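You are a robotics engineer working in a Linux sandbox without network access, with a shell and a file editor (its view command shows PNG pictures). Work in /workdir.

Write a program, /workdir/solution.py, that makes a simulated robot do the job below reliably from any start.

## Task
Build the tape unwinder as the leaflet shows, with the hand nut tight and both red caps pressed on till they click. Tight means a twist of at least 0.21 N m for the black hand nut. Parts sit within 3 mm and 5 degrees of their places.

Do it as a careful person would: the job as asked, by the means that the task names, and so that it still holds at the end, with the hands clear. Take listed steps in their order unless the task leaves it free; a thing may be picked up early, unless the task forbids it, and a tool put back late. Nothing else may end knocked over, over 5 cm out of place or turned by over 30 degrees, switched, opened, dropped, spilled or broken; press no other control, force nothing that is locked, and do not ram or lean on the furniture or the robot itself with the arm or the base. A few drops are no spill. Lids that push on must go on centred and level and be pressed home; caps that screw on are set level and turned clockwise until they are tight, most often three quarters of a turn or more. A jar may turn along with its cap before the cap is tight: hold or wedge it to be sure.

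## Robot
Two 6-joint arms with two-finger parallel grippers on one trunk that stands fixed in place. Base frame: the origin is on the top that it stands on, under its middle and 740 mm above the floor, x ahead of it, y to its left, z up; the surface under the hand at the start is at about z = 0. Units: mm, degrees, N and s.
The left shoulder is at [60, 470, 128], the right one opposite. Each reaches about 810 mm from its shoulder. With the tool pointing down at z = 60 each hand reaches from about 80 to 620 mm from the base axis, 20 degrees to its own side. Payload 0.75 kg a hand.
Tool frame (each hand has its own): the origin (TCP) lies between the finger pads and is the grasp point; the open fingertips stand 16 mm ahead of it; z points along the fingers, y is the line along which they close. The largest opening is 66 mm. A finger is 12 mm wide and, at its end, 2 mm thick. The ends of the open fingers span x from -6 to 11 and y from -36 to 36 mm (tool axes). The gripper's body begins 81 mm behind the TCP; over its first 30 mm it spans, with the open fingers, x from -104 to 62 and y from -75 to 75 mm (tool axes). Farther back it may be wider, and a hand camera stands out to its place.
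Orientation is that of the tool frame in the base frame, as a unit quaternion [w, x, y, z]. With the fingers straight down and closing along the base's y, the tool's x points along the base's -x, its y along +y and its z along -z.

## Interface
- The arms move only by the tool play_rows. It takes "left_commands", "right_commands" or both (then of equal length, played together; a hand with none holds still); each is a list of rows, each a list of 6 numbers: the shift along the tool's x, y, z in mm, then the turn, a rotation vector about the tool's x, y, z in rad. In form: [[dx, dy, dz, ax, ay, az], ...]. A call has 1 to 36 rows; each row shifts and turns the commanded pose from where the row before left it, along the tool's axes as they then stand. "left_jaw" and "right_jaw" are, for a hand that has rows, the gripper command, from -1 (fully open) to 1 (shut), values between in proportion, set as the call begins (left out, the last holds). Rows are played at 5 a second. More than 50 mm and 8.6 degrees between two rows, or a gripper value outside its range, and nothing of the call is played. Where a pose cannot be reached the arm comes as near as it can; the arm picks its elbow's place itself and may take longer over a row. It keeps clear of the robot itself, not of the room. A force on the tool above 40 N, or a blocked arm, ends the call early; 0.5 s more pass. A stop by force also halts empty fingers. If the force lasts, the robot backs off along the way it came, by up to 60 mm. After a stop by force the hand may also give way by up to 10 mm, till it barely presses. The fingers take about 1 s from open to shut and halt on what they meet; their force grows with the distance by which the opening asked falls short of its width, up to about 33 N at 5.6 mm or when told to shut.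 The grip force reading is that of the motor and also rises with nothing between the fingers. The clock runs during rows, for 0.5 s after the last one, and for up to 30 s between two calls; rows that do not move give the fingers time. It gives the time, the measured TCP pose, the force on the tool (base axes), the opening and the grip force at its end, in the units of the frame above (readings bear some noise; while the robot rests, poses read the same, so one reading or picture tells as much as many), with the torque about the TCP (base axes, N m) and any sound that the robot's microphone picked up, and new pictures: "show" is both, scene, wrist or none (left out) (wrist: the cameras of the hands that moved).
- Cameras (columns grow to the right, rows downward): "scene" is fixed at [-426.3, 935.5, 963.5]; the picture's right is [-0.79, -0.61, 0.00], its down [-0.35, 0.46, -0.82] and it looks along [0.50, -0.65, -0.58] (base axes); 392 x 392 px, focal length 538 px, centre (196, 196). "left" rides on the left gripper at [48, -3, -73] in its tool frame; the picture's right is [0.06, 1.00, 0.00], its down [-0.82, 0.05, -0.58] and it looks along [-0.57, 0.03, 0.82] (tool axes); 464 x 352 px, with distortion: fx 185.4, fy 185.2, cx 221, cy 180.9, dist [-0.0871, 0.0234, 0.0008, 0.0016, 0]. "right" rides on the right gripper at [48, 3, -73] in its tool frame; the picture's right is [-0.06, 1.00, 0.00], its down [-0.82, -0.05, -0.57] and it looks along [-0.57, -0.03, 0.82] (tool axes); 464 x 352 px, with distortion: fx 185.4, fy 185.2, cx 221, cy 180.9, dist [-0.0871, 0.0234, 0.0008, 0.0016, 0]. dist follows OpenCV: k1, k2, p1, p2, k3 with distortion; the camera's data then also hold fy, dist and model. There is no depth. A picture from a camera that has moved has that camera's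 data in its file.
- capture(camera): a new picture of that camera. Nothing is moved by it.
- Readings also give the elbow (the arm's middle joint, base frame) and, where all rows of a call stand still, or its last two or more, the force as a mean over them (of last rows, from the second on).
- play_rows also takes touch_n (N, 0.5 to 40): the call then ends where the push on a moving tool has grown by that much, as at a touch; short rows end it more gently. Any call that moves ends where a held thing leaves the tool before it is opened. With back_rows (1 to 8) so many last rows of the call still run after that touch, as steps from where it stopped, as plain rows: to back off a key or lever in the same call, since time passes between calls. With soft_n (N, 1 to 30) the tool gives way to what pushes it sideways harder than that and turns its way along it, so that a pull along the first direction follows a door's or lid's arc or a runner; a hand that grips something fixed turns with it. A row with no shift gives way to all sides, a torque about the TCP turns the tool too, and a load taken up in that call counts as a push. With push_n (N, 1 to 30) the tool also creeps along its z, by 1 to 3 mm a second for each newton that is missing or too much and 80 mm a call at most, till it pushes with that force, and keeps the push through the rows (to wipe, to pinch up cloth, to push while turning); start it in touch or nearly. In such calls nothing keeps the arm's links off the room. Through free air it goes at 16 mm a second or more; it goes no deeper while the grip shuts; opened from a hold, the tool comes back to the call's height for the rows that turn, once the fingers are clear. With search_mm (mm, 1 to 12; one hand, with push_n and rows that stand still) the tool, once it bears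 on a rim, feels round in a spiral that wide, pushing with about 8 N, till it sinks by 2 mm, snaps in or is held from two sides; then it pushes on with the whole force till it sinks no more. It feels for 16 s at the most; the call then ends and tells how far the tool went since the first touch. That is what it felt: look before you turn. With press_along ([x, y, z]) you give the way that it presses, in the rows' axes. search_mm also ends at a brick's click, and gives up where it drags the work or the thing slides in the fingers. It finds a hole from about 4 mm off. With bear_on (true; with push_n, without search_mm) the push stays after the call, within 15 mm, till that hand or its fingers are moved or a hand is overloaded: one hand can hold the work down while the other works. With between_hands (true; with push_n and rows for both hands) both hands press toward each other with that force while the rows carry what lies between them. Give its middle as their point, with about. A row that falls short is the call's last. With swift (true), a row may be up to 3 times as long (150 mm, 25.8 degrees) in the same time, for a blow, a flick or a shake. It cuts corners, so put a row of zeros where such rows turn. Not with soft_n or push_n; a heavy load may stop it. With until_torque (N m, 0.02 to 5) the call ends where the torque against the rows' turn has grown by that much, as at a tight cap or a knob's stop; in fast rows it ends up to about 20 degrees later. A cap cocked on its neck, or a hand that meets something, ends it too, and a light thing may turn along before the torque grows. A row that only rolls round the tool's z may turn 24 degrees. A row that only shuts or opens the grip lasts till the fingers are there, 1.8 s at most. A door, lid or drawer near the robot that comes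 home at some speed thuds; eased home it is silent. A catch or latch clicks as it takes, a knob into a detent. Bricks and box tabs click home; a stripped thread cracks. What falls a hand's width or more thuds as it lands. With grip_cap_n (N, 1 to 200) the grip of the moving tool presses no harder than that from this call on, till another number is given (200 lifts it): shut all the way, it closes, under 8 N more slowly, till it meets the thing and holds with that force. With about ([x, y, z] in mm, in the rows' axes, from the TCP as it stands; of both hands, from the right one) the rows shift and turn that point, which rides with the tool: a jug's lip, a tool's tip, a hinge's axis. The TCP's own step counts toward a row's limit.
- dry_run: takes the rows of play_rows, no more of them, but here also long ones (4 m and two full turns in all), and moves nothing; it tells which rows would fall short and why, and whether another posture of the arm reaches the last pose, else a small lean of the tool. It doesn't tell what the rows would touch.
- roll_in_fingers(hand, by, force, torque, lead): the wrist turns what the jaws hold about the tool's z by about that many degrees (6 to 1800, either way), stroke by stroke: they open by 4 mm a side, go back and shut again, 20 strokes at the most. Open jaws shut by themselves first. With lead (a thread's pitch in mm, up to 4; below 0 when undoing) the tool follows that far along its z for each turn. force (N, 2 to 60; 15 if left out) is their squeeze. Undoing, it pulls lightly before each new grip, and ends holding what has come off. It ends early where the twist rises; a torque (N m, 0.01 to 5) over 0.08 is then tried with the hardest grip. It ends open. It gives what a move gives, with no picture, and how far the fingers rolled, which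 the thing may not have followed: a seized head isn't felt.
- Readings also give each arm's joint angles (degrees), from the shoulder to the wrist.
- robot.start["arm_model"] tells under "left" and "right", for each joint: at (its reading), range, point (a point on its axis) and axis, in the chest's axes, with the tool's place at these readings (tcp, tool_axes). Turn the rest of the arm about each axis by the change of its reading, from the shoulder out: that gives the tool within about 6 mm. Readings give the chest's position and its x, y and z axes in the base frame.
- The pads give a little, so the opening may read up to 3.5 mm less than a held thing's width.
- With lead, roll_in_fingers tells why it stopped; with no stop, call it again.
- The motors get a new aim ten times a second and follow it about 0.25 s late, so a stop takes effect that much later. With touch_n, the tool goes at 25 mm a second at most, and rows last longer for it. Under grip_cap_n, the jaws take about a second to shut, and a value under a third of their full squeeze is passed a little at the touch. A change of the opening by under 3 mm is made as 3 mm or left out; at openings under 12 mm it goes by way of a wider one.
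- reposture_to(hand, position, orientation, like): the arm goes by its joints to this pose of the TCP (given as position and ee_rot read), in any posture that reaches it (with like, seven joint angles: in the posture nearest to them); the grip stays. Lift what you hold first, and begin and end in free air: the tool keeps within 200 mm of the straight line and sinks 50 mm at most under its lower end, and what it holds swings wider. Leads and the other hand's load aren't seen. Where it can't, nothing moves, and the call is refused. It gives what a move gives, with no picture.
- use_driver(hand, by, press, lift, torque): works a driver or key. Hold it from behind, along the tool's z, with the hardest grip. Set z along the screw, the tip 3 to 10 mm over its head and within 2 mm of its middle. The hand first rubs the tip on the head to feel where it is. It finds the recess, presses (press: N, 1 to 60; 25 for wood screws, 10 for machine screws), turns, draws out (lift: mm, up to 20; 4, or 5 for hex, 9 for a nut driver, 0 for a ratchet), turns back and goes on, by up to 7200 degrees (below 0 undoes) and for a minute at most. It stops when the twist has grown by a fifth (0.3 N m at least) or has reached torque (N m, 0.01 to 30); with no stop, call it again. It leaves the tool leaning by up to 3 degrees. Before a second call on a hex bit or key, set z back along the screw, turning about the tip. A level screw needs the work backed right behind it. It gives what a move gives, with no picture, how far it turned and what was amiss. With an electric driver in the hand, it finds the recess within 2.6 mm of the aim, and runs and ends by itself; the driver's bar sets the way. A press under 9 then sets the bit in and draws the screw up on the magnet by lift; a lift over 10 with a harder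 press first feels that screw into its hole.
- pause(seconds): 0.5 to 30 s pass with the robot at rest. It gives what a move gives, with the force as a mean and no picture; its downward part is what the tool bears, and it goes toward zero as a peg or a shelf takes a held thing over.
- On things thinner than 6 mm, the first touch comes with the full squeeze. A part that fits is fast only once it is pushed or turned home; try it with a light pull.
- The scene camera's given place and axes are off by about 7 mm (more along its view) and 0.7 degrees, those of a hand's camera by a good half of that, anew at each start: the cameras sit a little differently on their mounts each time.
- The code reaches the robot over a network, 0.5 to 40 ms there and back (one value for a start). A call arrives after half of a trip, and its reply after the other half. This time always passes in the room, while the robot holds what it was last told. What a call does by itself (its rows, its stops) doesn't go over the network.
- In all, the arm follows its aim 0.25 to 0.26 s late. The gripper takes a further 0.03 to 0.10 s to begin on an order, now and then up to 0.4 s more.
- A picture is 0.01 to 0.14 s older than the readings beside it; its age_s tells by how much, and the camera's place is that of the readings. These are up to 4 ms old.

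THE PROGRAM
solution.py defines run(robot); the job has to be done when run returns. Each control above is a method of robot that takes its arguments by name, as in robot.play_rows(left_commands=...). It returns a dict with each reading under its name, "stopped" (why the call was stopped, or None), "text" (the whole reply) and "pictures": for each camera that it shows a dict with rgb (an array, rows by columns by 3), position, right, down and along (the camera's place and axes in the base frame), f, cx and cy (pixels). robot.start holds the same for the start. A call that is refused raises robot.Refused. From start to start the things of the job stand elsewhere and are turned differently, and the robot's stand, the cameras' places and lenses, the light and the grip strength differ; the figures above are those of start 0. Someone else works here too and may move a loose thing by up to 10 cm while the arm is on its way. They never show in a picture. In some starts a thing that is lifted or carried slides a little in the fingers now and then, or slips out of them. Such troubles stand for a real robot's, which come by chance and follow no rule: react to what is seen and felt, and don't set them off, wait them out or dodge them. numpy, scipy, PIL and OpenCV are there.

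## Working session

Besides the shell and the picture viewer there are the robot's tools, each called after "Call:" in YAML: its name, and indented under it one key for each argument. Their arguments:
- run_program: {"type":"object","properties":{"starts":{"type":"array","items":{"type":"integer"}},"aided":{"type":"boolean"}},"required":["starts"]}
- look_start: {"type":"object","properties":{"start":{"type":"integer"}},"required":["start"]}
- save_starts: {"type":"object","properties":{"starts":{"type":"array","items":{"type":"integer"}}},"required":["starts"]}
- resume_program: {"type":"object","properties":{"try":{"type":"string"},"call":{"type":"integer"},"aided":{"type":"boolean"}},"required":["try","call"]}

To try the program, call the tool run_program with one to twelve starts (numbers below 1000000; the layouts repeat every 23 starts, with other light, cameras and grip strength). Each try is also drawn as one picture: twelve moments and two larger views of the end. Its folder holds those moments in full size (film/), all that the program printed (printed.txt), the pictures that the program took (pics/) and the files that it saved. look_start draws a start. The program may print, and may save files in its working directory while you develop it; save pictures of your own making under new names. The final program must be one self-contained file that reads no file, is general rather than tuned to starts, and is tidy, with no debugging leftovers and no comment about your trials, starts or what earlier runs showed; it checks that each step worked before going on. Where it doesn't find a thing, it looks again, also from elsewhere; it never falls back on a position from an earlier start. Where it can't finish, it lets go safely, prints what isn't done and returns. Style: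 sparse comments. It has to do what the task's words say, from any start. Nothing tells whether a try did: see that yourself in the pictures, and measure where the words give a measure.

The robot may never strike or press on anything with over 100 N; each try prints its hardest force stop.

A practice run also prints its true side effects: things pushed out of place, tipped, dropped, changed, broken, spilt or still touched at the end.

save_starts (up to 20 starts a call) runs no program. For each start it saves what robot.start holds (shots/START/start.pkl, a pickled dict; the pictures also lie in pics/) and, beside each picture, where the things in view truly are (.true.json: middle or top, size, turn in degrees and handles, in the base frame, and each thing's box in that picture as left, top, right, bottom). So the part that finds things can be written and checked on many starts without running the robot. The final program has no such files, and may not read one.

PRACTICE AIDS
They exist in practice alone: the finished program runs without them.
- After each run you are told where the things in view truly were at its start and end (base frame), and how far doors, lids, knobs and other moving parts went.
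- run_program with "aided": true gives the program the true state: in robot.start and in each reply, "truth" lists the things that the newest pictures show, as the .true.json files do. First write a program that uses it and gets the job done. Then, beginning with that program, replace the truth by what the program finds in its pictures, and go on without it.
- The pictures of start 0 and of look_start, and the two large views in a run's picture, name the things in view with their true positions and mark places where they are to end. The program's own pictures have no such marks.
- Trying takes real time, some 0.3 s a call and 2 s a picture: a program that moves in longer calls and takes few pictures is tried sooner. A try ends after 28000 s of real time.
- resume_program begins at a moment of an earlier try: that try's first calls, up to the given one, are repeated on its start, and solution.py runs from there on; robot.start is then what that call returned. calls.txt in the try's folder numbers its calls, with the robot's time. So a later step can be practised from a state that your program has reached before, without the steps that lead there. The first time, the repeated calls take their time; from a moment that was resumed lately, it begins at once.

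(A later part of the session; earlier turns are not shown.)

```bash
cd /workdir && cat src/f_find.py src/g_plan.py
```

```text
SLIDING = (3, 3, 0.01, 1e-4, 1e-4, 0.03)
LEVEL = (2, 2, 2, 1e-3, 1e-3, 1e-3)
CELL = 2.0
GRID = np.stack(np.meshgrid(np.arange(-60, 700, CELL), np.arange(-700, 700, CELL), [0.0], indexing="ij"), -1)[:, :, 0]


def cells(points):
    index = np.clip(np.round((points - GRID[0, 0])[..., :2] / CELL).astype(int), 0, np.array(GRID.shape[:2]) - 1)
    return index[..., 0], index[..., 1]


def offsets_within(reach):
    steps = np.arange(-int(reach / CELL), int(reach / CELL) + 1) * CELL
    return np.stack(np.meshgrid(steps, steps, indexing="ij"), -1)


def disc(radius):
    return (norm(offsets_within(radius)) <= radius + 0.9).astype(np.uint8)


def grown(mask, radius):
    return cv2.distanceTransform((~mask).astype(np.uint8), cv2.DIST_L2, 5) <= radius / CELL


def correlate(values, window):
    return cv2.filter2D(values.astype(np.float32), -1, window.astype(np.float32), borderType=cv2.BORDER_CONSTANT)


class Relief:
    """The height of what stands on the bench, as a map over the grid."""

    def __init__(self, things, floor=0.0):
        self.height, self.widened = np.zeros(GRID.shape[:2], np.float32) + floor, {}
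        for thing in things:
            near = norm((GRID - thing.middle)[..., :2]) < thing.shapes[0].radius + 20
            top = 400 * (1 - thing.first_hit(GRID[near] + 400 * UP, GRID[near], 0))
            self.height[near] = np.maximum(self.height[near], top)

    def clearance(self, points, margin):
        """How far the points stay above everything within a margin of them."""
        if margin not in self.widened:
            self.widened[margin] = cv2.dilate(self.height, disc(margin))
        return np.min(points[..., 2] - self.widened[margin][cells(points)], -1)


class Mosaic:
    """What most views see on a surface of a given height, as a map over the grid."""

    def __init__(self, views, height):
        points = GRID + np.multiply.outer(height, UP)
        layers = np.full((len(views) + 1,) + GRID.shape, 255, np.uint8)
        count = np.zeros(GRID.shape[:2], int)
        for view, layer in zip(views, layers):
            near = np.nonzero(norm(points - view.p) < 420)
            pixels = view.project(points[near])
            clear = sample(view.clear, pixels, cv2.INTER_NEAREST) > 0
            seen = tuple(index[clear] for index in near)
            layer[seen] = sample(view.rgb, pixels[clear])
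            count[seen] += 1
        layers.sort(0)
        middles = np.stack([np.maximum(count - 1, 0) // 2, count // 2])[..., None]
        self.colour = np.take_along_axis(layers, middles, 0).mean(0).astype(np.float32)
        self.seen = count > 0
        self.lightness = np.log(self.colour.mean(2) + 5)
        self.shares = (self.colour[..., :2] + 1) / (self.colour.sum(2, keepdims=True) + 3)
        red, green, blue = np.take_along_axis(layers, count[None, ..., None] // 3, 0)[0].transpose(2, 0, 1) + 1.0
        self.green = np.clip(40 * (green - np.maximum(red, blue)) / (red + green + blue), 0, 1)

    def mean(self, feature, window):
        """Around each cell, the mean of a feature over the seen cells of a window."""
        total, share = (correlate(x, window / window.sum()) for x in (feature * self.seen, self.seen))
        return np.where(share > 0.4, total / np.maximum(share, 0.4), np.nan)

    def bench_top(self):
        green = ~grown(self.green < 0.9, 15)
        if not green.any():
            raise Trouble("the bench is not in view")
        hull = cv2.convexHull(cv2.findNonZero(green.astype(np.uint8)))
        return grown(cv2.fillConvexPoly(np.zeros(green.shape, np.uint8), hull, 1) > 0, 10)

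    def rectangle(self, plate, free):
        """The likeliest place and turn of a grey plate on the green bench."""
        grey, best = (1 - 2 * self.green) * self.seen * free, []
        for yaw in rad(np.arange(0, 180, 3)):
            beyond = np.max(np.abs(offsets_within(plate.radius + 10) @ rot_z(yaw)[:2, :2]) - plate.high[:2], -1)
            inside, outside = (beyond < -1) & (beyond > -13), (beyond > 1) & (beyond < 7)
            worth = correlate(grey, inside / inside.sum() - outside / outside.sum())
            best.append((worth.max(), GRID.reshape(-1, 3)[worth.argmax()], rot_z(yaw)))
        return max(best, key=lambda entry: entry[0])[1:]

    def candidates(self, kind, free, clutter, count):
        """The free places that look most like a part of this kind, standing or lying."""
        radius, offsets = kind.shape.radius, offsets_within(kind.shape.radius + 10)
        distance, direction = norm(offsets), np.arctan2(offsets[..., 1], offsets[..., 0])
        around = [(distance > radius + 3) & (distance < radius + 10) & (direction // (np.pi / 4) % 8 == i) for i in range(8)]
        likeness = np.exp(-0.5 * (norm(self.shares - kind.colour) / (0.04 if kind.shade else 0.07)) ** 2)
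        shade = kind.shade * self.lightness
        slope = cv2.Sobel(self.lightness, -1, 0, 1) + 1j * cv2.Sobel(self.lightness, -1, 1, 0)
        lie = slope ** 2 / (np.abs(slope) ** 2 + 0.15 ** 2)
        rims = (np.abs(distance - radius) < 1.5) | (np.abs(distance - kind.shape.bore) < 1.5)
        window = rims * np.exp(2j * direction) / rims.sum()
        roundness = correlate(lie.real, window.real) + correlate(lie.imag, window.imag)

        def worth(feature, patch, rank, bonus):
            contrast = self.mean(feature, patch) - np.sort([self.mean(feature, sector) for sector in around], 0)[rank]
            return np.nan_to_num((np.tanh(contrast) + bonus) * (self.mean(likeness, patch) > 0.25)) * free

        face = (distance < radius - 1) & (distance >= kind.shape.bore * (not kind.shape.blind))
        standing = worth(likeness * (0.15 if kind.shade else 1) + shade, face, 5, 0.7 * roundness)
        lying = worth(np.where(clutter, np.median(shade[self.seen]), likeness + shade), distance < 6, 7, 0) * (radius < 30)
        places = []
        for chances in [standing] * count + [lying] * 3:
            if chances.max() > 0.1:
                places.append(GRID.reshape(-1, 3)[chances.argmax()])
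                near = norm(GRID - places[-1]) < radius + 4
                standing[near] = lying[near] = 0
        return places


def views_of(point, views, count):
    """The nearest views that show all around the point."""
    around = point + 15 * np.vstack([np.eye(3), -np.eye(3)])
    return sorted((view for view in views if view.sees(around).all()),
                  key=lambda view: norm(view.p - point) / np.sqrt(max(unit(point - view.p) @ view.R[:, 2], 0.01)))[:count]


def best_of(things, views, others=()):
    return max(((thing.score(views, others), thing) for thing in things), key=lambda entry: entry[0])


def best_match(starts, views, shifts, spread, others=(), keep=6):
    """Matches each start against the views and fits the most promising; returns the best score and pose."""
    matches = sorted((start.matched(views[:4], shifts, others) for start in starts), key=lambda entry: -entry[0])
    return best_of([thing.fitted(views, spread, others) for _, thing in matches[:keep]], views, others)


def resolve(kind, spot, views, others, content=1.0):
    """Tries the ways in which a part can stand, lean or lie on a spot; returns the best score and pose."""
    radius, height = kind.shape.radius, kind.shape.height
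    shifts = lattice(1.5, 10, 10, 6)
    standing = best_match([kind.at(spot, np.eye(3))], views, shifts, LEVEL, others)
    if standing[0] > content:
        return standing
    starts, step = [], 5 if radius > 30 else 15
    for tilt in rad(np.arange(step, 31 if radius > 30 else 91 if kind.reversible else 181, step)):
        rise = radius * np.sin(tilt) + height / 2 * abs(np.cos(tilt))
        for yaw in np.linspace(0, 2 * np.pi, 1 + int(2 * np.pi * np.sin(tilt) / rad(step)), endpoint=False):
            R = rot_z(yaw) @ rot_y(tilt)
            starts.append(kind.at(spot + UP * rise - R[:, 2] * height / 2, R))
    score, part = best_match(starts + [standing[1]], views, shifts, [2, 2, 2, 0.2, 0.2, 0.2], others)
    if standing[0] > score - 0.025:
        return standing
    return score, part.flipped() if kind.reversible and part.axis[2] < 0 else part


def or_inverted(score, nut, ground, views, others):
    """A nut that stands on its head looks much like an upright one that is sunk into the ground."""
    start = NUT.at(np.r_[nut.p[:2], ground], np.eye(3)).flipped()
    inverted = best_match([start], views, lattice(0.8, 1.6, 1.6, 2.4), LEVEL, others)
    sunk = nut.axis[2] > 0.9 and nut.p[2] < ground - 2.5
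    return inverted if inverted[0] + 0.1 * sunk > score else (score, nut)


def coloured_share(part, views):
    """How much of the part shows in its own colour."""
    colours = np.vstack([sample(view.image, view.project(part.wall)) for view in views]) + 1
    return np.mean(norm(colours[:, :2] / colours.sum(1, keepdims=True) - part.kind.colour) < 0.13)


def find_plate(thing, yaws, views):
    starts = [thing.at(thing.p, thing.R @ rot_z(yaw)) for yaw in rad(yaws)]
    return best_match(starts, views_of(thing.p, views, 12), lattice(1.0, 10, 10, 0), SLIDING, keep=3)


def leaflet_heights(cloud):
    """The largest sloping sheet among the matched points, as a map over the grid."""
    points = cloud[cloud[:, 2] > 20]
    if len(points) < 200:
        return 0 * GRID[..., 0]
    terms = np.c_[points[:, :2], np.ones(len(points))]
    trios = np.random.default_rng(0).integers(len(points), size=(200, 3))
    fitting = np.abs(terms @ (np.linalg.pinv(terms[trios]) @ points[trios, 2:]) - points[:, 2:])[..., 0] < 6
    on = fitting[fitting.sum(1).argmax()]
    *slope, offset = np.linalg.lstsq(terms[on], points[on, 2], rcond=None)[0]
    uphill = np.r_[slope, 0]
    across = unit(np.cross(UP, uphill))
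    low, high = np.percentile(points[on] @ across, (1, 99))
    low, high = np.clip(LEAFLET_WIDTH - (high - low), 15, 50) * np.array([-1, 1]) + [low, high]
    height = GRID @ uphill + offset
    under = (height > -4) & (GRID @ across > low) & (GRID @ across < high) & (norm(uphill) > 0.7)
    return under * np.minimum(height + 14, points[on, 2].max() + 30)


class Bench:
    """What stands where: the base with the parts already on it, kit boards, loose parts and clutter."""

    def __init__(self, calibration):
        views = calibration.views
        mosaic = Mosaic(views, 12.0)
        self.top, self.loose, self.boards, self.doubts = mosaic.bench_top(), [], [], []
        self.columns = [Thing([TRUNK], np.zeros(3), np.eye(3))] + [
            Thing([TURRET], sight.kin.shoulder * [1, 1, 0], np.eye(3)) for sight in calibration.sights]
        self.base = Thing([BASE_PLATE, SPINDLE, *POSTS], np.zeros(3), np.eye(3))
        self.find_base(views)
        calibration.refine([self.base])
        for _ in range(2):
            p, R = mosaic.rectangle(KIT_BOARD, self.top & (Relief(self.fixtures()).height == 0))
            score, board = find_plate(Thing([KIT_BOARD], p, R), np.r_[-3:3.1:0.5], views)
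            if score > 0.25:
                self.boards.append(board)
        calibration.refine(self.fixtures())
        self.cloud, self.clutter = calibration.cloud(), np.zeros(self.top.shape, np.float32)

    def fixtures(self):
        return [self.base] + self.boards

    def others(self, part=None):
        return [self.base] + [other for other in self.loose if other is not part]

    def relief(self, without=None, floor=0):
        return Relief(self.columns + self.boards + self.others(without), np.maximum(self.clutter, floor))

    def find_base(self, views):
        p, R = Mosaic(views, 14.0).rectangle(BASE_PLATE, self.top)
        score, base = find_plate(self.base.at(p, R), np.r_[-4:5, 176:185], views)
        if score < 0.35:
            raise Trouble("the unwinder's base is not to be seen")
        self.base = base

    def track_base(self, views, others=()):
        """Follows the base where it has been nudged; tells whether it is still about there."""
        if len(self.base.evidence(views, others)) < 50:
            return True
        base = self.base.fitted(views, (0.7, 0.7, 0.01, 1e-4, 1e-4, 0.006), others, (2.5, 2, 1.5, 1.5))
        score = base.score(views, others)
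        starts = [base.at(base.p, base.R @ rot_z(yaw)) for yaw in rad(np.arange(-6, 7, 1.5))]
        far_score, far = best_match(starts, views, lattice(1.0, 12, 12, 0), SLIDING, others, keep=2)
        if max(score, far_score) < 0.33:
            return False
        self.base = far if far_score > score + 0.08 else base
        return True

    def on_pin(self, pin, height):
        return self.base.p + self.base.R @ np.r_[pin.foot[:2], height]

    def take_stock(self, kinds, views):
        """Finds the large parts, takes what else is large for clutter, and finds the small parts."""
        self.loose, self.clutter = [], leaflet_heights(self.cloud).astype(np.float32)
        self.search([kind for kind in kinds if kind.shape.radius > 30], views)
        unknown = (Mosaic(views, 6.0).green < 0.5) & self.top & ~grown(self.relief().height > 0, 10)
        unknown = grown(~grown(~unknown, 27), 31) & unknown
        self.clutter[unknown] = 30
        tall = self.cloud[unknown[cells(self.cloud)] & (self.cloud[:, 2] > 30)]
        if len(tall) > 10:
            tall = tall[cKDTree(tall).query(tall, 5)[0][:, -1] < 20]
        if len(tall) > 10:
            distance, nearest = cKDTree(tall[:, :2]).query(GRID[unknown][:, :2], 3)
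            heights = np.median(tall[nearest, 2], 1) + 10 + distance[:, 0] / 2
            self.clutter[unknown] = np.where(distance[:, 0] < 150, heights, 30)
        self.search([kind for kind in kinds if kind.shape.radius <= 30], views)

    def search(self, kinds, views, within=True, hints=()):
        """Adds the parts of these kinds that the views show, the clearest first."""
        ground = cv2.morphologyEx(Relief(self.fixtures()).height, cv2.MORPH_OPEN, disc(16))
        clutter = self.clutter > 0
        free = self.top & within & ~clutter & ~grown(Relief(self.loose + self.columns).height > 0, 6)
        mosaics = {level: Mosaic(views, ground + level) for level in {kind.level for kind in kinds}}
        found, wanted = [], list(kinds)
        for kind in dict.fromkeys(kinds):
            places = [*hints, *mosaics[kind.level].candidates(kind, free, clutter, 5 + 2 * kinds.count(kind))]
            if kind is NUT:  # black does not stand out on the black flange
                places += [place for place in circle(self.on_pin(SPINDLE, 0), 38, 15)[0] if free[cells(place)]]
            for place in places:
                spot = place + UP * ground[cells(place)]
                near = views_of(spot + UP * kind.level, views, 6)
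                clear = sum(score > 0.6 and part.kind is kind and not self.taken(part) for score, part in found)
                if near and clear < kinds.count(kind):
                    score, part = resolve(kind, spot, near, self.others(), 0.62)
                    if kind is NUT:
                        score, part = or_inverted(score, part, spot[2], near, self.others())
                    score -= 0.15 * (len(near) == 1)
                    found.append((score + (0 if kind.shade else 0.3 * (coloured_share(part, near) - 0.4)), part))
        for score, part in sorted(found, key=lambda entry: self.doubt(entry[1]) - entry[0]):
            if score > 0.3 and part.kind in wanted and not self.taken(part):
                self.loose.append(part)
                wanted.remove(part.kind)
        return found

    def doubt(self, part):
        """Places where looking or gripping came to nothing count for less."""
        return 0.08 * sum(norm(place - part.middle) < 15 for place in self.doubts)

    def taken(self, part):
        """Whether something that is already known stands in its place."""
        return (any(other.hides(part.wall, part.wall + 0.1 * UP, -1.5).mean() > 0.1 for other in self.others())
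                or any(norm(other.middle - part.middle) < 14 for other in self.loose)
                or self.clutter[cells(part.middle)] > 0)


PAD = np.array([2.0, 0.0, 11.0])
SHUT_TIPS = np.array([3.0, 0.0, 17.0])


def finger_points(opening):
    """Points on the outside of both fingers (tool axes)."""
    sections = [(17, -1.5, 8, 2), (10, -4, 9.5, 4), (2, -7, 11, 7.5), (-8, -10.5, 13, 12), (-20, -15, 15.5, 18),
                (-36, -21, 18.5, 26), (-55, -28, 22, 32)]
    return np.array([[x, side * (opening / 2 + y), z] for z, far, near, thickness in sections for side in (1, -1)
                     for x in np.linspace(far, near, 3) for y in (0, thickness)])


BODY = np.vstack([lattice(15.0, 75, 75, 0) * [1.107, 1, 1] + [-21, 0, -81],
                  lattice(15.0, 75, 75, 0) * [1.107, 1, 1] + [-21, 0, -111],
                  [[x, y, z] for x, z in ((65, -61), (78, -80)) for y in (-21, -7, 7, 21)],
                  *(circle(-UP * back, 60, 15)[0] for back in (150, 200, 240))])


def tool_poses(thing, hold, step=15):
    """The tool's poses all round a thing's axis, when it holds the thing as `hold` says (tool axes)."""
    frame = rot_z(heading(thing.axis)) @ rot_y(np.arccos(np.clip(thing.axis[2], -1, 1)))
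    for spin in rad(np.arange(0, 360, step)):
        R = frame @ rot_z(spin) @ hold.R.T
        yield thing.p - R @ hold.p, R


def pose_cost(arm, p, R, fingers, relief, rise, leeway):
    """How awkward and how tight a pose is; infinite if the arm cannot come down to it."""
    if angle_between(R[:, 2], -UP) > 66 - leeway:
        return np.inf
    joints = [arm.kin.solve(p + UP * height, R) for height in (0, rise)]
    if any(arm.kin.leeway(q) < leeway for q in joints):
        return np.inf
    fingers, body = p + fingers @ R.T, p + BODY @ R.T
    room = relief.clearance(fingers, 2)
    if room < leeway / 3 - 5 or relief.clearance(body, 8) < leeway - 4:
        return np.inf
    return (angle_between(R[:, 2], -UP) / 30 + 4 * abs(R[2, 1]) + abs(joints[0][5]) / 5 + abs(joints[0][3]) / 2
            + max(0, rad(35) + arm.kin.crank - joints[1][2]) * 3
            + 0.3 * max(0, 1 - room) + np.clip(-relief.clearance(fingers, 6) / 5, 0, 0.6)
            + 0.4 * (relief.clearance(body, 20) < 2)
            + sum(norm(p - place) < 60 and norm(turn_vector(R @ axes.T)) < rad(20) for place, axes in arm.tried))


def best_pose(arm, thing, hold, opening, relief, rise, leeway=6):
    fingers = finger_points(opening)
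    return min(((pose_cost(arm, p, R, fingers, relief, rise, leeway), p, R) for p, R in tool_poses(thing, hold)),
               key=lambda entry: entry[0])


def holds(kind, lying):
    """Ways to hold a part (tool axes), each with a cost; there are more if it is to be laid on its side."""
    pitches = [0, 15, -15, 30, -30, 45, -40, 52] + [90, -90, 135, -135] * lying
    for pitch, shallow, side in itertools.product(pitches, (0, 2.5, 5), (1, -1)[:1 + bool(kind.grip_offset)]):
        R = tool_frame(0, rad(pitch)).T
        grip = UP * kind.grip_height + [0, side * kind.grip_offset, 0]
        yield min(abs(pitch), 45) / 30 + shallow / 5, kind.at(PAD + UP * shallow - R @ grip, R)
    by_its_ends = replace(kind, grip_width=kind.shape.height)
    for R, shallow in itertools.product([rot_x(np.pi / 2), rot_x(-np.pi / 2)] * lying, (0, 2.5, 5)):
        yield 1.5 + shallow / 5, by_its_ends.at(PAD + UP * shallow - R[:, 2] * kind.shape.height / 2, R)


@dataclass
class Move:
    cost: float
    arm: Arm = None
    part: Thing = None
    hold: Thing = None
    pose: tuple = None
    goal: Thing = None


def plan_move(arms, part, goal, relief, rise, limit=np.inf):
    """The easiest way for one arm to take a part to a goal, which it must reach from `rise` above."""
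    kind, best = part.kind, Move(limit)
    ends = [part, part.flipped()] if kind.reversible and part.axis[2] < 0.5 else [part]
    for (cost, hold), arm, end in itertools.product(holds(kind, bool(goal.axis[2] < 0.5)), arms, ends):
        if cost >= best.cost or norm((part.p - arm.kin.shoulder)[:2]) > 820:
            continue
        pick_cost, p, R = best_pose(arm, end, hold, hold.kind.opening, relief, 35)
        if cost + pick_cost < best.cost:
            total = cost + pick_cost + best_pose(arm, goal, hold, hold.kind.release, relief, rise)[0]
            if total < best.cost:
                best = Move(total, arm, end, hold, (p, R), goal)
    return best


def free_spots(bench, relief, radius, cost, count):
    """Level places with room for a part, the cheapest first."""
    barred = ~bench.top | (bench.clutter > 0) | (Relief(bench.others()).height > 0)
    around = disc(radius + 10)
    level = cv2.dilate(relief.height, around) - cv2.erode(relief.height, around) < 1
    spots = (GRID + np.multiply.outer(relief.height, UP))[level & ~grown(barred, radius + 20) & (GRID[..., 0] > 60)]
    spots = spots[np.argsort(cost(spots))]
    chosen = []
    while len(spots) and len(chosen) < count:
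        chosen.append(spots[0])
        spots = spots[norm(spots - spots[0]) > 50]
    return chosen


def plan_fitting(arms, bench, part, seat, rise):
    """The move that takes a part to its seat, or else one that sets it down where it is easier to take."""
    kind, relief = part.kind, bench.relief(without=part)
    direct = plan_move(arms, part, seat, relief, rise)
    if direct.cost < 4:
        return direct
    giver, taker = (min(arms, key=lambda arm: norm(arm.kin.shoulder - p)) for p in (part.p, seat.p))
    goals, best = [], direct
    for hands, count in (((giver,), 3), ((giver, taker), 6)):
        spots = free_spots(bench, relief, kind.shape.radius, lambda spots: sum(
            (norm((spots - arm.kin.shoulder)[:, :2]) - 380) ** 2 for arm in hands), count)
        goals += [kind.at(spot, np.eye(3)) for spot in spots]
        if part.axis[2] < 0.5 and kind.shape.radius < 30:
            for spot, yaw in itertools.product(spots[:2], rad([60, -60, 120, -120])):
                R = rot_z(heading(giver.kin.shoulder - spot) + yaw) @ rot_y(np.pi / 2)
                goals.append(kind.at(spot + UP * kind.shape.radius - R[:, 2] * kind.shape.height / 2, R))
    for goal in goals:
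        onward = plan_move(arms, goal, seat, relief, rise, best.cost - 1).cost + 1
        if onward < best.cost:
            move = plan_move(arms, part, goal, relief, 35, best.cost - onward)
            best = replace(move, cost=move.cost + onward) if move.arm else best
    if not best.arm:
        raise Trouble(f"there is no way to take the {kind.name}")
    return best


def viewing_pose(arm, point, swing, pitch, relief):
    """Joint angles from which the hand's camera looks at a point, as nearly as wished; None if there are none."""
    hand = np.vstack([finger_points(66), BODY])
    ways = itertools.product((0, 15, -15, 30, -30, 50, -50, 80, -80), (0, 15, -15, 30, -30, 45), (0, 15, 30, 50, 75, 110))
    for more_swing, more_pitch, back in sorted(ways, key=lambda way: abs(way[0]) + 1.5 * abs(way[1]) + way[2]):
        R = tool_frame(heading(point - arm.kin.shoulder) + rad(swing + more_swing), rad(pitch + more_pitch))
        p = point - R @ [-40 - back / 2, 0, 68 + back]
        q = arm.kin.solve(p, R)
        if arm.kin.leeway(q) > 4 and relief.clearance(p + hand @ R.T, 20) > 15 and p[2] > 70:
            return q
    return None
```

```bash
cd /workdir && head -c 29000 src/h_job.py
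```

```text
@dataclass
class Step:
    kind: Kind
    pin: Turned
    seat: float  # the height of its foot when it is home
    rest: float  # and when it is merely put on

    @property
    def top(self):
        return self.pin.foot[2] + self.pin.height

    @property
    def slack(self):
        """Half the least height above its rest at which it can be caught on an edge."""
        return 2.5 if self.kind.shape.radius > 30 else 4


STEPS = [Step(CORK, SPINDLE, 16, 16), Step(BLUE, SPINDLE, 28, 28), Step(ROLL, SPINDLE, 32, 32),
         Step(BLACK, SPINDLE, 57, 57), Step(SPACER, SPINDLE, 82, 82), Step(NUT, SPINDLE, 94, 101.5),
         *(Step(ROLLER, post, 16, 16) for post in POSTS), *(Step(CAP, post, 48.5, 50) for post in POSTS)]

# Stations for the hand cameras: radius, azimuth, height, yaw, pitch, roll.
CALIBRATING = [(330, 20, 210, 25, 25, 0), (440, 45, 190, -45, 20, 12), (300, 65, 230, -50, 30, -15),
               (400, 68, 170, -25, 10, 15), (450, 20, 180, 50, 15, -10), (230, 35, 170, 0, 15, 10)]
SURVEYING = [(350, -22, 200, 0, -10, 0), (215, -40, 200, -10, -8, 0), (200, -3, 200, 0, -8, 0),
             (210, 42, 200, 0, -10, 0), (210, 92, 200, -10, -8, 0), (350, 80, 200, -15, -10, 0),
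             (350, 45, 200, 15, -10, 0), (340, 8, 200, -10, -10, 0), (470, -5, 200, 0, -5, 0),
             (460, 28, 200, -15, -5, 0), (470, 52, 200, 10, -5, 0), (540, 60, 200, 0, 12, 0)]
PARKING = (260, 0, 260)
TIGHT = 0.21


class Job:
    def __init__(self, robot):
        self.arms = [Arm(robot, side) for side in ("left", "right")]
        self.steps, self.bench, self.surveys, self.up_to_date = list(STEPS), None, 0, False

    def nearest_arm(self, point):
        return min(self.arms, key=lambda arm: norm(arm.kin.shoulder - point))

    def go(self, arm, goal, **options):
        for other in self.arms:
            if other is not arm:
                self.park(other)
        return self.travel(arm, goal, **options)

    def travel(self, arm, goal, **options):
        """Goes up, across and down to the goal, no higher than it takes."""
        arm.parked, arm.aim = False, arm.q
        relief = self.bench.relief(floor=40) if self.bench else Relief([])
        points = [finger_points(arm.width), finger_points(options.get("opening", arm.width)), BODY]
        if arm.held:
            points.append(arm.held.p + arm.held.shapes[0].outline(np.zeros(3), 6)[0] @ arm.held.R.T)
        points = np.vstack(points)
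        for height, radius in ((0, np.inf), (100, np.inf), (140, np.inf), (180, np.inf), (180, 400), (230, 400)):
            up, over = arm.raised(arm.aim, height, radius), arm.raised(goal, height, radius)
            path = arm.sweep(up, over)
            if all(relief.clearance(p + points @ R.T, 20) > 12 for p, R in map(arm.kin.pose, [up] + path)):
                break
        if up is not arm.aim:
            path = arm.sweep(arm.aim, up, pace=25) + [up] + path
        if over is not goal:
            path += [over] + arm.sweep(over, goal, pace=25)
        view = arm.play(path, **options)
        if view is None and norm(arm.pose[0] - arm.kin.pose(goal)[0]) > 35:
            arm.tried.append(arm.kin.pose(goal))
            raise Trouble(f"the {arm.side} arm was held up on its way")
        return view

    def park(self, arm):
        if not arm.parked:
            self.travel(arm, arm.station(*PARKING))
            arm.parked = True

    def survey(self):
        """Looks the whole bench over, each time from somewhat different places."""
        stations = np.array(SURVEYING if self.bench else CALIBRATING + SURVEYING, float)
        stations += np.array([(0, 0, 0, 0, 0, 0), (-20, -8, 0, 25, 0, 0), (-10, 5, 10, -25, 0, 0)])[self.surveys % 3]
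        self.surveys += 1
        views, replies = [], []
        for arm in self.arms:
            for station in stations:
                views.append(self.go(arm, arm.station(*station), opening=66, look=True))
                replies.append(arm.reply)
        if self.bench:
            self.bench.find_base(views)
        else:
            calibration = Calibration([arm.sight for arm in self.arms], replies)
            self.bench, views = Bench(calibration), calibration.views
        self.bench.take_stock([step.kind for step in self.steps], views)
        self.up_to_date = True

    def look_at(self, part, angles):
        arm, relief = self.nearest_arm(part.p), Relief([part], self.bench.relief().height)
        poses = [viewing_pose(arm, part.middle, swing, pitch, relief) for swing, pitch in angles]
        poses = [q for q in poses if q is not None]
        if poses and abs(poses[-1][5] - arm.q[5]) < abs(poses[0][5] - arm.q[5]):
            poses.reverse()
        return [self.go(arm, q, opening=66, look=True) for q in poses]

    def locate(self, kind, near):
        """Looks closely at a part of this kind, following it if it has been moved; returns it with the views."""
        for _ in range(4):
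            guess = min((part for part in self.bench.loose if part.kind is kind),
                        key=lambda part: norm(part.p - near), default=None)
            if guess is None:
                break
            views = self.look_at(guess, [(-65, 0), (0, 15), (65, 0)])
            self.bench.loose.remove(guess)
            self.bench.search([kind], views, norm((GRID - guess.middle)[..., :2]) < 150, [guess.middle * [1, 1, 0]])
            for part in self.bench.loose:
                if part.kind is kind and norm(part.middle - guess.middle) < 20:
                    return part, views
            self.bench.doubts.append(guess.middle)
        self.up_to_date = False
        raise Trouble(f"the {kind.name} was not found")

    def pick(self, move, views):
        arm, part, kind, (p, R) = move.arm, move.part, move.hold.kind, move.pose
        way = unit(R[:, 1] * R[2, 1] - UP)
        self.bench.doubts.append(part.middle)
        self.go(arm, arm.kin.solve(p - 34 * way, R), opening=kind.opening)
        arm.settle(p - 20 * way, R, 1.0, way, PAD)
        view = arm.look()
        score, seen = best_match([part], [view], lattice(1.0, 8, 8, 0), (1, 1, 0.3, 0.01, 0.01, 0.01), [self.bench.base])
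        if score < 0.55 * part.score(views, [self.bench.base]) or norm(seen.middle - part.middle) > 3:
            raise Trouble(f"the {kind.name} has been moved")
        arm.tried.append(move.pose)
        if arm.lower(PAD, p + R @ PAD, way) > 4:
            raise Trouble(f"the fingers did not get round the {kind.name}")
        arm.play([], rest=5, opening=0)
        if abs(arm.width - kind.grip_width) > 4:
            arm.open(min(66, max(kind.opening, arm.width + 10)))
            raise Trouble(f"the {kind.name} was not gripped")
        arm.held = kind.at(seen.p, seen.R).relative(*arm.pose)
        arm.held.p[1] += move.hold.middle[1] - arm.held.middle[1]
        self.bench.loose = [other for other in self.bench.loose if norm(other.middle - part.middle) > 1]
        self.feel_out(arm, arm.shift(UP * 30, pace=6, look=True))

    def feel_out(self, arm, view):
        """Finds how the part sits in the fingers, where it may have slid."""
        seen_by_tool = copy.copy(view)
        seen_by_tool.p, seen_by_tool.R = arm.sight.mount
        views, others = [seen_by_tool], [self.bench.base.relative(*view.tool)]
        held = arm.held.fitted(views, (0.8, 0.4, 0.6, 0.015, 0.02, 0.015), others)
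        starts = [held.moved(np.r_[0, 0, 0, 0, tilt, 0]) for tilt in rad(np.arange(-24, 25, 4))]
        score, slid = best_match(starts, views, lattice(1.0, 7, 0, 8), (2, 0.4, 2, 0.03, 0.1, 0.03), others, keep=4)
        arm.held = slid if score > held.score(views, others) + 0.06 else held

    def bring(self, arm, goal, rise):
        """Carries the held part to above its goal; returns the tool's axes there."""
        for leeway in (5, 1):
            cost, p, R = best_pose(arm, goal, arm.held, arm.held.kind.release, self.bench.relief(), rise, leeway)
            if cost < np.inf:
                break
        else:
            raise Trouble(f"the {goal.kind.name} is not held so that it can be put there")
        arm.tried.append((p, R))
        self.go(arm, arm.raised(arm.kin.solve(p + UP * rise, R), p[2] + rise + 12, np.inf))
        return R

    def release(self, arm, clear_height):
        arm.relax()
        arm.open(arm.held.kind.release)
        arm.lift(SHUT_TIPS, clear_height)

    def set_down(self, arm, goal):
        R = self.bring(arm, goal, 35)
        self.feel_out(arm, arm.look())
        R = frame_along(goal.axis) @ frame_along(R @ arm.held.axis).T @ R if goal.axis[2] > 0.5 else R
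        arm.settle(goal.middle + UP * 12 - R @ arm.held.middle, R, 2.0, tries=3)
        arm.lower(arm.held.middle, goal.middle - UP * 1.5)
        self.release(arm, goal.middle[2] + 40)
        self.bench.loose.append(goal)

    def align(self, arm, step, R):
        """Holds the part upright just over its pin."""
        for attempt in range(4):
            view = arm.look()
            self.feel_out(arm, view)
            if not self.bench.track_base([view], [arm.held.carried(*view.tool)]):
                self.up_to_date = False
                raise Trouble("the base has been moved")
            part, target = arm.held.carried(*arm.pose), self.bench.on_pin(step.pin, step.top + 4)
            if attempt and norm((part.p - target)[:2]) < 0.7 and angle_between(part.axis, UP) < 2.5:
                return
            R = frame_along(R @ arm.held.axis).T @ R
            arm.settle(target - R @ arm.held.p, R, 0.4, point=arm.held.p)

    def put_on(self, arm, step):
        goal = step.kind.at(self.bench.on_pin(step.pin, step.rest), np.eye(3))
        R = self.bring(arm, goal, step.top + 10 - step.rest)
        for _ in range(4):
            self.align(arm, step, R)
            gap = arm.lower(arm.held.p, self.bench.on_pin(step.pin, step.rest))
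            for _ in range(2):
                if gap > step.slack:
                    arm.seek()
                    self.feel_out(arm, arm.look())
                    gap = arm.where(arm.held.p)[2] - step.rest
            if gap < 4:
                return self.release(arm, max(step.top, step.rest + step.kind.shape.height) + 15)
            arm.relax()
            arm.lift(arm.held.p, step.top + 10)
        raise Trouble(f"the {step.kind.name} does not go on")

    def inspect(self, step):
        """The part as it sits on its pin; None if it is not there."""
        kind, bench = step.kind, self.bench
        expected = kind.at(bench.on_pin(step.pin, step.rest), np.eye(3))
        views = self.look_at(expected, [(-55, 10), (55, 10)])
        if not bench.track_base(views, [expected]):
            self.up_to_date = False
            raise Trouble("the base has been moved")
        base = bench.base.fitted(views, (0.1, 0.1, 2, 1e-4, 1e-4, 1e-4), [expected], (2.5, 2, 2, 1.5, 1.5))
        heights = np.arange(step.seat, step.top + 4, 5) + base.p[2]
        starts = [kind.at(bench.on_pin(step.pin, height), np.eye(3)) for height in heights]
        score, part = best_match(starts, views, lattice(0.8, 0.8, 0.8, 2.4), (1, 1, 2, 0.03, 0.03, 0.01), [base], 3)
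        if kind is NUT:
            score, part = or_inverted(score, part, heights[0], views, [base])
        return part.at(part.p - UP * base.p[2], part.R) if score - part.shows_through(views, base) > 0.18 else None

    def over_pin(self, step, point, height, opening, tolerance):
        """Holds a point of the empty, upright tool over a pin; returns the arm."""
        target = self.bench.on_pin(step.pin, height)
        arm = self.nearest_arm(target)
        R = tool_frame(heading(target - arm.kin.shoulder))
        q = arm.kin.solve(target + UP * 10 - R @ point, R)
        if q is None:
            raise Trouble(f"the {step.kind.name} is out of reach")
        self.go(arm, q, opening=opening)
        arm.settle(target - R @ point, R, tolerance, point=point)
        return arm

    def tighten(self, step, nut):
        """Runs the nut down stroke by stroke, then twists it until the wrist feels it tight."""
        tips, height = UP * 17, nut.p[2] + 4
        arm = self.over_pin(step, tips, nut.p[2] + 24, 44, 0.6)
        arm.lower(tips, self.bench.on_pin(step.pin, height))
        idle = []
        try:
            for _ in range(16):
                arm.roll(-150 - np.degrees(arm.kin.spin * arm.q[5]))
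                idle.append(arm.twist)
                miss = self.bench.on_pin(step.pin, height) - arm.where(tips)
                if norm(miss) > 6:
                    raise Trouble("the hand has strayed from the hand nut")
                if norm(miss) > 1.5:
                    arm.shift(0.8 * miss, pace=2)
                arm.play([], rest=3, opening=0, grip_cap_n=12)
                if abs(arm.width - NUT.grip_width) > 4:
                    raise Trouble("the hand nut was not gripped")
                arm.roll(300, until_torque=0.1)
                if arm.reply["stopped"] and self.twist_tight(arm, np.clip(-np.mean(idle), 0.02, 0.05)):
                    return True
                arm.open(42)
                height = max(step.seat + 4, height - 1)
            return False
        finally:
            arm.play([], rest=3, opening=44, grip_cap_n=200)
            arm.lift(tips, step.top + 25)

    @staticmethod
    def twist_tight(arm, friction):
        """Aims well above the twist asked for; settles for a smaller margin as the fingers go on slipping."""
        arm.play([], rest=3, opening=0, grip_cap_n=200)
        start, twists = arm.pose[0], []
        while np.degrees(arm.kin.spin * arm.q[5]) < 155 and norm(arm.pose[0] - start) < 5 and len(twists) < 70:
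            arm.roll(5)
            twists.append(arm.twist - friction)
            margin = max(0.025, 0.11 - 0.005 * np.sum(np.array(twists) > 0.15))
            if np.convolve(twists, np.ones(3) / 3).max() > TIGHT + margin:
                return True
        return False

    def press(self, step, cap):
        """Presses the cap with the shut fingertips, harder each time, until it clicks."""
        top = cap.p[2] + CAP.shape.height
        arm = self.over_pin(step, SHUT_TIPS, top + 6, 0, 0.7)
        arm.lower(SHUT_TIPS, self.bench.on_pin(step.pin, top))
        for force in (12, 18, 24, 30):
            arm.play([], rest=8, push_n=force)
            if self.clicked():
                break
        arm.lift(SHUT_TIPS, top + 25)
        return self.clicked()

    def clicked(self):
        return any(max(arm.heard.rfind("snap"), arm.heard.rfind("click")) > arm.heard.rfind("pop") for arm in self.arms)

    def let_go(self):
        """Sets down whatever a hand still holds."""
        for arm in self.arms:
            if arm.held:
                kind, here = arm.held.kind, arm.pose[0]
                spots = free_spots(self.bench, self.bench.relief(), kind.shape.radius,
                                   lambda spots: norm(spots - here) + norm(spots - arm.kin.shoulder) * 1.2, 6)
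                for spot in spots:
                    if arm.held:
                        with suppress(Trouble):
                            self.set_down(arm, kind.at(spot, np.eye(3)))
            if arm.held:
                arm.lower(arm.held.middle, arm.where(arm.held.middle) * [1, 1, 0])
                self.release(arm, 150)

    def fit(self, step):
        """Goes on looking and acting until the part is seen to be home and, where it has to be, fast."""
        kind, handled, fast, reason, dropped = step.kind, False, False, "it did not stay in its place", None
        fasten = {NUT: self.tighten, CAP: self.press}.get(kind)
        for arm in self.arms:
            arm.heard, arm.tried = "", []
        for attempt in range(16):
            try:
                if not self.up_to_date or attempt % 7 == 6:
                    self.survey()
                part = self.inspect(step) if handled else None
                off = None if part is None else part.p - self.bench.on_pin(step.pin, step.seat)
                on = part is not None and norm(off[:2]) < 2 and angle_between(part.axis, UP) < 4
                if on and -4 < off[2] < 2.6 and (fast or not fasten):
                    foot = np.r_[step.pin.foot[:2], step.seat]
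                    self.bench.base.shapes.append(Turned(kind.shape.profile, kind.shape.bore, foot, kind.shape.blind))
                    return
                if on and fasten and part.p[2] < step.rest + 4:
                    fast = fasten(step, part)
                    continue
                seat = kind.at(self.bench.on_pin(step.pin, step.rest), np.eye(3))
                if dropped and not part:
                    below = np.r_[dropped.p[:2], self.bench.relief().height[cells(dropped.p)]]
                    self.bench.loose.append(kind.at(below, np.eye(3)))
                near, dropped = (dropped or seat).p, None
                part, views = (part, []) if part else self.locate(kind, near)
                move = plan_fitting(self.arms, self.bench, part, seat, step.top + 10 - step.rest)
                self.pick(move, views)
                fast = False
                if move.goal is seat:
                    handled = True
                    self.put_on(move.arm, step)
                else:
                    self.set_down(move.arm, move.goal)
            except Trouble as trouble:
                reason, dropped = trouble, trouble.dropped or dropped
                self.let_go()
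        raise Trouble(f"{kind.name}: {reason}")


def run(robot):
    job = Job(robot)
    try:
        while job.steps:
            job.fit(job.steps[0])
            job.steps.pop(0)
    except (Trouble, robot.Refused) as trouble:
        print(f"Stopped at the {trouble}. Not done:", ", ".join(step.kind.name for step in job.steps))
    for action in (job.let_go, *(partial(job.park, arm) for arm in job.arms)):
        with suppress(Trouble, robot.Refused):
            action()
```

```bash
cd /workdir && tail -c +29001 src/h_job.py; echo ------; cat dev/hooks.py dev/build.sh dev/dv.py dev/drops.py
```

```text
------


# ---- development only ----
import pickle, time, traceback, functools, os
np.set_printoptions(precision=2, suppress=True, linewidth=220)
LOG = open('log.txt', 'w'); DEV = type('D', (), dict(n=0, t=0, pics=0, depth=0, truth=[], job=None, t0=time.time()))
def say(*a): print(f'{DEV.n:4d}', ' ' * DEV.depth, *a, file=LOG, flush=True)
class Logged:
    def __init__(s, r):
        s.r = r; s.start = r.start; s.Refused = r.Refused; s.f = open('log.pkl', 'wb'); s.put('start', {}, r.start)
    def put(s, n, k, d):
        pickle.dump((n, k, d), s.f); s.f.flush()
    def __getattr__(s, n):
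        f = getattr(s.r, n)
        def g(**k):
            try: d = f(**k)
            except s.Refused as e: say('REFUSED', e); raise
            DEV.n += 1; DEV.t = d['time']; s.put(n, k, d)
            if d.get('pictures') and 'truth' in d: DEV.truth = d['truth']
            if d.get('stopped') and 'torque grew' not in d['stopped'] and 'as much as was asked' not in d['stopped']: say('STOPPED', d['stopped'])
            if d.get('heard'): say('HEARD', d['heard'])
            return d
        return g
TRUE = {CORK: 'cork brake ring', BLUE: 'blue flange', ROLL: 'film roll', BLACK: 'black flange', SPACER: 'spacer collar', NUT: 'black hand nut', ROLLER: 'guide roller', CAP: 'post cap'}
def true_of(kind): return [(t['centre'], t['tilt']) for t in DEV.truth if t['name'] == TRUE[next(k for k in TRUE if k.name == kind.name)]] or ''
def snap(v, things, name, at=None):
    im = cv2.resize(v.rgb, None, fx=3, fy=3, interpolation=cv2.INTER_CUBIC)
    for t in things:
        for u in v.project(t.outline(v, [o for o in things if o is not t])[0]): cv2.circle(im, tuple(((u * 3 + 1) * 16).astype(int)), 14, (255, 0, 255), -1, cv2.LINE_AA, 4)
    cv2.imwrite(f'v{DEV.n:03d}_{name}.jpg', im[::-1, ::-1, ::-1])
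def brief(t): return 'None' if t is None else f'{t.middle} tilt {angle_between(t.axis, UP):.1f}'
def hook(cls, name, before=None, after=None):
    f = getattr(cls, name); static = isinstance(cls.__dict__[name], staticmethod)
    @functools.wraps(f)
    def g(*a, **k):
        c = before(*a, **k) if before else None
        DEV.depth += 1
        try: r = f(*a, **k)
        except Trouble as e:
            if not getattr(e, 'said', 0): say('TROUBLE in', name, e); e.said = 1
            raise
        finally: DEV.depth -= 1
        if after: after(c, r, *a, **k)
        return r
    setattr(cls, name, staticmethod(g) if static else g)
def keep(j, step):
    say('=====', step.kind.name, f't={DEV.t:.0f} real={time.time() - DEV.t0:.0f} cpu={time.process_time():.0f}')
    if j.bench:
        b = j.bench
        pickle.dump(dict(left=len(j.steps), top=b.top, clutter=b.clutter, cloud=b.cloud, base=(b.base.p, b.base.R), boards=[(x.p, x.R) for x in b.boards], loose=[(x.kind.name, x.p, x.R) for x in b.loose],
                         arms=[(a.sight.offsets, a.sight.mount, a.sight.stated_mount, (a.parked, a.kin.stand, a.kin.shoulder)) for a in j.arms], model={k: a.robot.start[k] for k in ('arm_model',) for a in j.arms}), open(f'state{DEV.n:03d}.pkl', 'wb'))
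hook(Job, 'fit', keep)
hook(Job, 'survey', None, lambda c, r, j: say('survey: base', j.bench.base.p, f'{np.degrees(heading(j.bench.base.R[:, 0])):.1f} boards {len(j.bench.boards)};', '; '.join(f'{p.kind.name} {p.middle.round().astype(int)} {angle_between(p.axis, UP):.0f}' for p in j.bench.loose)))
def a_search(c, r, b, kinds, views, *x):
    say('search', ' '.join(f"{p.kind.name.split()[-1] if len(kinds) > 1 else ''}{'*' if p in b.loose else ''}{s:.2f}" for s, p in r), *([brief(p) for s, p in r if p in b.loose] + [true_of(kinds[0])] if len(kinds) == 1 else []))
    if len(views) < 5 and views: snap(views[1], [p for s, p in r if p in b.loose], 'see')
hook(Bench, 'search', None, a_search)
hook(Job, 'pick', lambda j, m, v: say('pick', m.arm.side, f'cost {m.cost:.1f} hold pitch {angle_between(m.hold.axis, -UP):.0f} tool tilt {angle_between(m.pose[1][:, 2], -UP):.0f}', 'hold', m.hold.p, 'goal', m.goal.p), lambda c, r, j, m, v: say('width', m.arm.width))
def a_feel(c, r, j, arm, view):
    h = arm.held; w = h.carried(*view.tool)
    say('hold', h.p, h.axis, 'moved', h.p - c.p, f'{angle_between(h.axis, c.axis):.1f} score {c.carried(*view.tool).score([view], [j.bench.base]):.2f}>{w.score([view], [j.bench.base]):.2f}', true_of(h.kind)); snap(view, [w, j.bench.base], 'held')
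hook(Job, 'feel_out', lambda j, arm, v: arm.held, a_feel)
hook(Bench, 'track_base', lambda b, v, o=(): b.base, lambda c, r, b, v, o=(): say('base', r, (b.base.p - c.p)[:2], f'{np.degrees(heading((c.R.T @ b.base.R)[:, 0])):.2f} score {b.base.score(v, o):.2f} n {len(b.base.evidence(v, o))}'))
hook(Arm, 'settle', lambda a, *x, **k: DEV.n, lambda c, r, a, p, R, tol, way=-UP, point=np.zeros(3), **k: say('settle', DEV.n - c, 'miss', a.where(point) - p - R @ point, f'{np.degrees(norm(turn_vector(a.pose[1] @ R.T))):.1f}'))
TRACE = []
def a_shift(c, r, a, *x, **k): TRACE.append((a.pose, a.force))
hook(Arm, 'shift', None, a_shift)
hook(Arm, 'lower', lambda *a, **k: TRACE.clear(), lambda c, r, a, point, target, way=-UP: say(f'lower gap {r:.1f}:', ' '.join('{2:.0f}({0:.1f},{1:.1f})f{3:.0f}'.format(*(p + R @ point - target), -f @ way) for (p, R), f in TRACE)))
hook(Arm, 'seek', None, lambda c, r, a: say('SEEK', a.reply.get(f'the {a.side} tool went since the first touch'), a.force))
hook(Arm, 'roll', None, lambda c, r, a, d, **k: say(f'roll {d:.0f} q {np.degrees(a.q[5]):.0f} M {a.twist} w {a.width} at', a.pose[0] - DEV.job.bench.on_pin(SPINDLE, 0), 'stop' if a.reply['stopped'] else ''))
def a_look(c, r, j, *a): DEV.views = r
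hook(Job, 'look_at', None, a_look)
def a_insp(c, r, j, step):
    b = j.bench; say('inspect', None if r is None else (r.p - b.on_pin(step.pin, step.seat), f'tilt {angle_between(r.axis, UP):.1f} score {r.score(DEV.views, [b.base]):.2f}'), true_of(step.kind))
    for i, v in enumerate(DEV.views): snap(v, [b.base] + ([r] if r else []), f'insp{i}')
hook(Job, 'inspect', None, a_insp)
for name in ('tighten', 'press', 'set_down', 'put_on', 'locate', 'travel', 'align', 'bring'): hook(Job, name, None, (lambda name: lambda c, r, *a, **k: say(name, '->', r) if name in ('tighten', 'press', 'set_down') else None)(name))
_init = Job.__init__
def init(j, robot): _init(j, robot); DEV.job = j
Job.__init__ = init
_run = run
def run(robot):
    try: _run(Logged(robot))
    except Exception: say(traceback.format_exc()); raise
    say('END', f't={DEV.t:.0f} real={time.time() - DEV.t0:.0f} cpu={time.process_time():.0f} left', len(DEV.job.steps))
cd /workdir; if [ "$1" = final ]; then cat src/*.py > solution.py; else cat src/*.py dev/hooks.py "$@" > solution.py; fi; python3 -m py_compile solution.py && python3 -m pyflakes solution.py 2>/dev/null | head; wc -l solution.py
import sys,pickle,time,glob,os; sys.path.insert(0,'/workdir/dev')
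from an import load
import numpy as np
np.set_printoptions(precision=2,suppress=True,linewidth=200)
for f in sorted(glob.glob('/workdir/src/*.py')): exec(compile(open(f).read(),f,'exec'))
RUNS=[f'/workdir/runs/008_start{i}' for i in (30,35,45,32,26,37,39,29,33,44,47,41)]
RR=RUNS+[f'/workdir/runs/016_start{r}' for r in (49,53,58,68)]+[f'/workdir/runs/018_start{r}' for r in (73,75,78,79,81,83,84,85,87,89,90)]
def mine(L=None):
    L=L or RR; h=(len(L)+1)//2
    return L[:h] if sys.argv[1]=='0' else L[h:]
def survey(run,n=None):
    n=None if '008_' in run else 32
    L=load(run); s=L[0][2]; S=[Sight(s,h) for h in ('left','right')]; truth={}
    for n_,k,d in (L[:35] if n else L):
        for t in d.get('truth',[]): truth[(t['name'],tuple(np.round(np.array(t['centre'])/10)))]=t
    rep=[d for n_,k,d in L[1:] if d.get('pictures') and all(d[h+'_grip_width']>65 for h in d['pictures'])][:n]
    cf=run+'/cal2.pkl'
    if os.path.exists(cf):
        C=Calibration.__new__(Calibration); C.sights=S
        C.x,C.matches,sm,fg=pickle.load(open(cf,'rb'))
        C.fingers=[]; C.x=np.r_[C.x,0,0,0][:27]
        for si,m,(rgb,w) in zip(S,sm,fg):
            si.stated_mount=m; C.fingers.append(View(rgb,si.lens)); C.fingers[-1].width=w
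        C.views=[]; C.advance(0*C.x)
        C.views=[si.view(r) for si in S for r in rep if si.side in r['pictures']]
    else:
        C=Calibration(S,rep); pickle.dump((C.x,C.matches,[si.stated_mount for si in S],[(f.rgb.astype(np.float32),f.width) for f in C.fingers]),open(cf,'wb'))
    return S,C.views,C,list(truth.values())
def tget(truth,name): return [t for t in truth if t['name']==name]
def crop(v,centre,size,pts=None,zoom=None,out=300,gamma=0.8):
    c=v.project(np.array(centre,float)); r=max(6,size*v.lens.focal[0]/((centre-v.p)@v.R[:,2])); z=out/2/r
    M=np.array([[-z,0,out/2+z*c[0]],[0,-z,out/2+z*c[1]]])
    im=cv2.warpAffine((255*(v.rgb/255.)**gamma).astype(np.uint8),M,(out,out),flags=cv2.INTER_CUBIC)
    if pts is not None and len(pts):
        for u in v.project(pts): cv2.circle(im,tuple(((M[:,:2]@u+M[:,2])*16).astype(int)),14,(255,0,255),-1,cv2.LINE_AA,4)
    return im
def sheet(ims,cols,out='/tmp/m.png'):
    while len(ims)%cols: ims=ims+[np.zeros_like(ims[0])]
    cv2.imwrite(out,np.vstack([np.hstack(ims[i:i+cols]) for i in range(0,len(ims),cols)])[...,::-1])
NAMES={CORK:'cork brake ring',BLUE:'blue flange',ROLL:'film roll',BLACK:'black flange',SPACER:'spacer collar',NUT:'black hand nut',ROLLER:'guide roller',CAP:'post cap'}
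ALL=[CORK,BLUE,ROLL,BLACK,SPACER,NUT,ROLLER,ROLLER,CAP,CAP]
def bench_of(run):
    class R0: start=pickle.load(open(run+'/log.pkl','rb'))[2]
    arms=[Arm(R0,s) for s in ('left','right')]
    B=Bench.__new__(Bench); B.top,B.clutter,B.cloud,b,bo,lo=pickle.load(open(run+'/bench.pkl','rb'))
    B.base=Thing([BASE_PLATE,SPINDLE,*POSTS],*b); B.boards=[Thing([KIT_BOARD],*x) for x in bo]; B.loose=[next(k for k in ALL if k.name==n).at(p,R) for n,p,R in lo]
    B.columns=[Thing([TRUNK],np.zeros(3),np.eye(3))]+[Thing([TURRET],a.kin.shoulder*[1,1,0],np.eye(3)) for a in arms]
    return arms,B
def job_at(run,call):
    """job as saved at the last step beginning <= call, and the log"""
    run='/workdir/runs/'+run; L=load(run); f=[x for x in sorted(glob.glob(run+'/state*.pkl')) if int(x[-7:-4])<=call][-1]; st=pickle.load(open(f,'rb'))
    class R0: start=L[0][2]
    j=Job(R0)
    for a,(o,m,sm,pk) in zip(j.arms,st['arms']):
        a.sight.offsets,a.sight.mount,a.sight.stated_mount=o,m,sm; a.parked,a.kin.stand,a.kin.shoulder=pk; a.note(L[call][2]); a.aim=a.q
    b=j.bench=Bench.__new__(Bench); b.top,b.clutter,b.cloud=st['top'],st['clutter'],st['cloud']; b.doubts=[]
    b.base=Thing([BASE_PLATE,SPINDLE,*POSTS],*st['base']); b.boards=[Thing([KIT_BOARD],*x) for x in st['boards']]
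    b.columns=[Thing([TRUNK],np.zeros(3),np.eye(3))]+[Thing([TURRET],a.kin.shoulder*[1,1,0],np.eye(3)) for a in j.arms]
    b.loose=[next(k for k in ALL if k.name==n).at(p,R) for n,p,R in st['loose']]
    for s in STEPS[:len(STEPS)-st['left']]: b.base.shapes.append(Turned(s.kind.shape.profile,s.kind.shape.bore,np.r_[s.pin.foot[:2],s.seat],s.kind.shape.blind))
    j.steps=j.steps[len(STEPS)-st['left']:]
    return j,L
def views_in(j,L,a,b): return [arm.sight.view(L[i][2]) for i in range(a,b+1) for arm in j.arms if arm.side in L[i][2].get('pictures',{})]
# practice only: lets go of the part at random moments, to exercise the recovery
DROP_SHARE = 0.35
_plain = Logged.__getattr__
def _dropping(s, n):
    f = _plain(s, n)
    if n != 'play_rows': return f
    def g(**k):
        side = 'left' if 'left_commands' in k else 'right'; arm = next(a for a in DEV.job.arms if a.side == side); rows = k[side + '_commands']
        if not hasattr(DEV, 'rng'): DEV.rng = np.random.default_rng(int(abs(sum(s.start['right_position']) + sum(s.start['left_wrist_force'])) * 1000)); DEV.fuse = None; DEV.step = None
        if DEV.step != len(DEV.job.steps):
            DEV.step = len(DEV.job.steps); DEV.fuse = int(DEV.rng.integers(2, 42)) if DEV.rng.random() < (1 if DEV.step == 5 else DROP_SHARE * (1.2 if DEV.step <= 6 else 0.5)) else None
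        if arm.held and DEV.fuse is not None and len(rows) > 3 and side + '_jaw' not in k and 'push_n' not in k and 'touch_n' not in k:
            if DEV.fuse < len(rows):
                m, DEV.fuse = DEV.fuse, None
                if m: s.r.play_rows(**{side + '_commands': rows[:m]})
                s.r.play_rows(**{side + '_commands': [[0.0] * 6] * 2, side + '_jaw': 1 - (arm.width + 5) / 33})
                d = f(**{side + '_commands': [[0.0] * 6] * 3, side + '_jaw': 1.0, 'show': k['show']})
                say('INJECTED DROP at', d[side + '_position'], 'width', d[side + '_grip_width'])
                return dict(d, stopped='the held thing left the tool')
            DEV.fuse -= len(rows)
        return f(**k)
    return g
Logged.__getattr__ = _dropping
```

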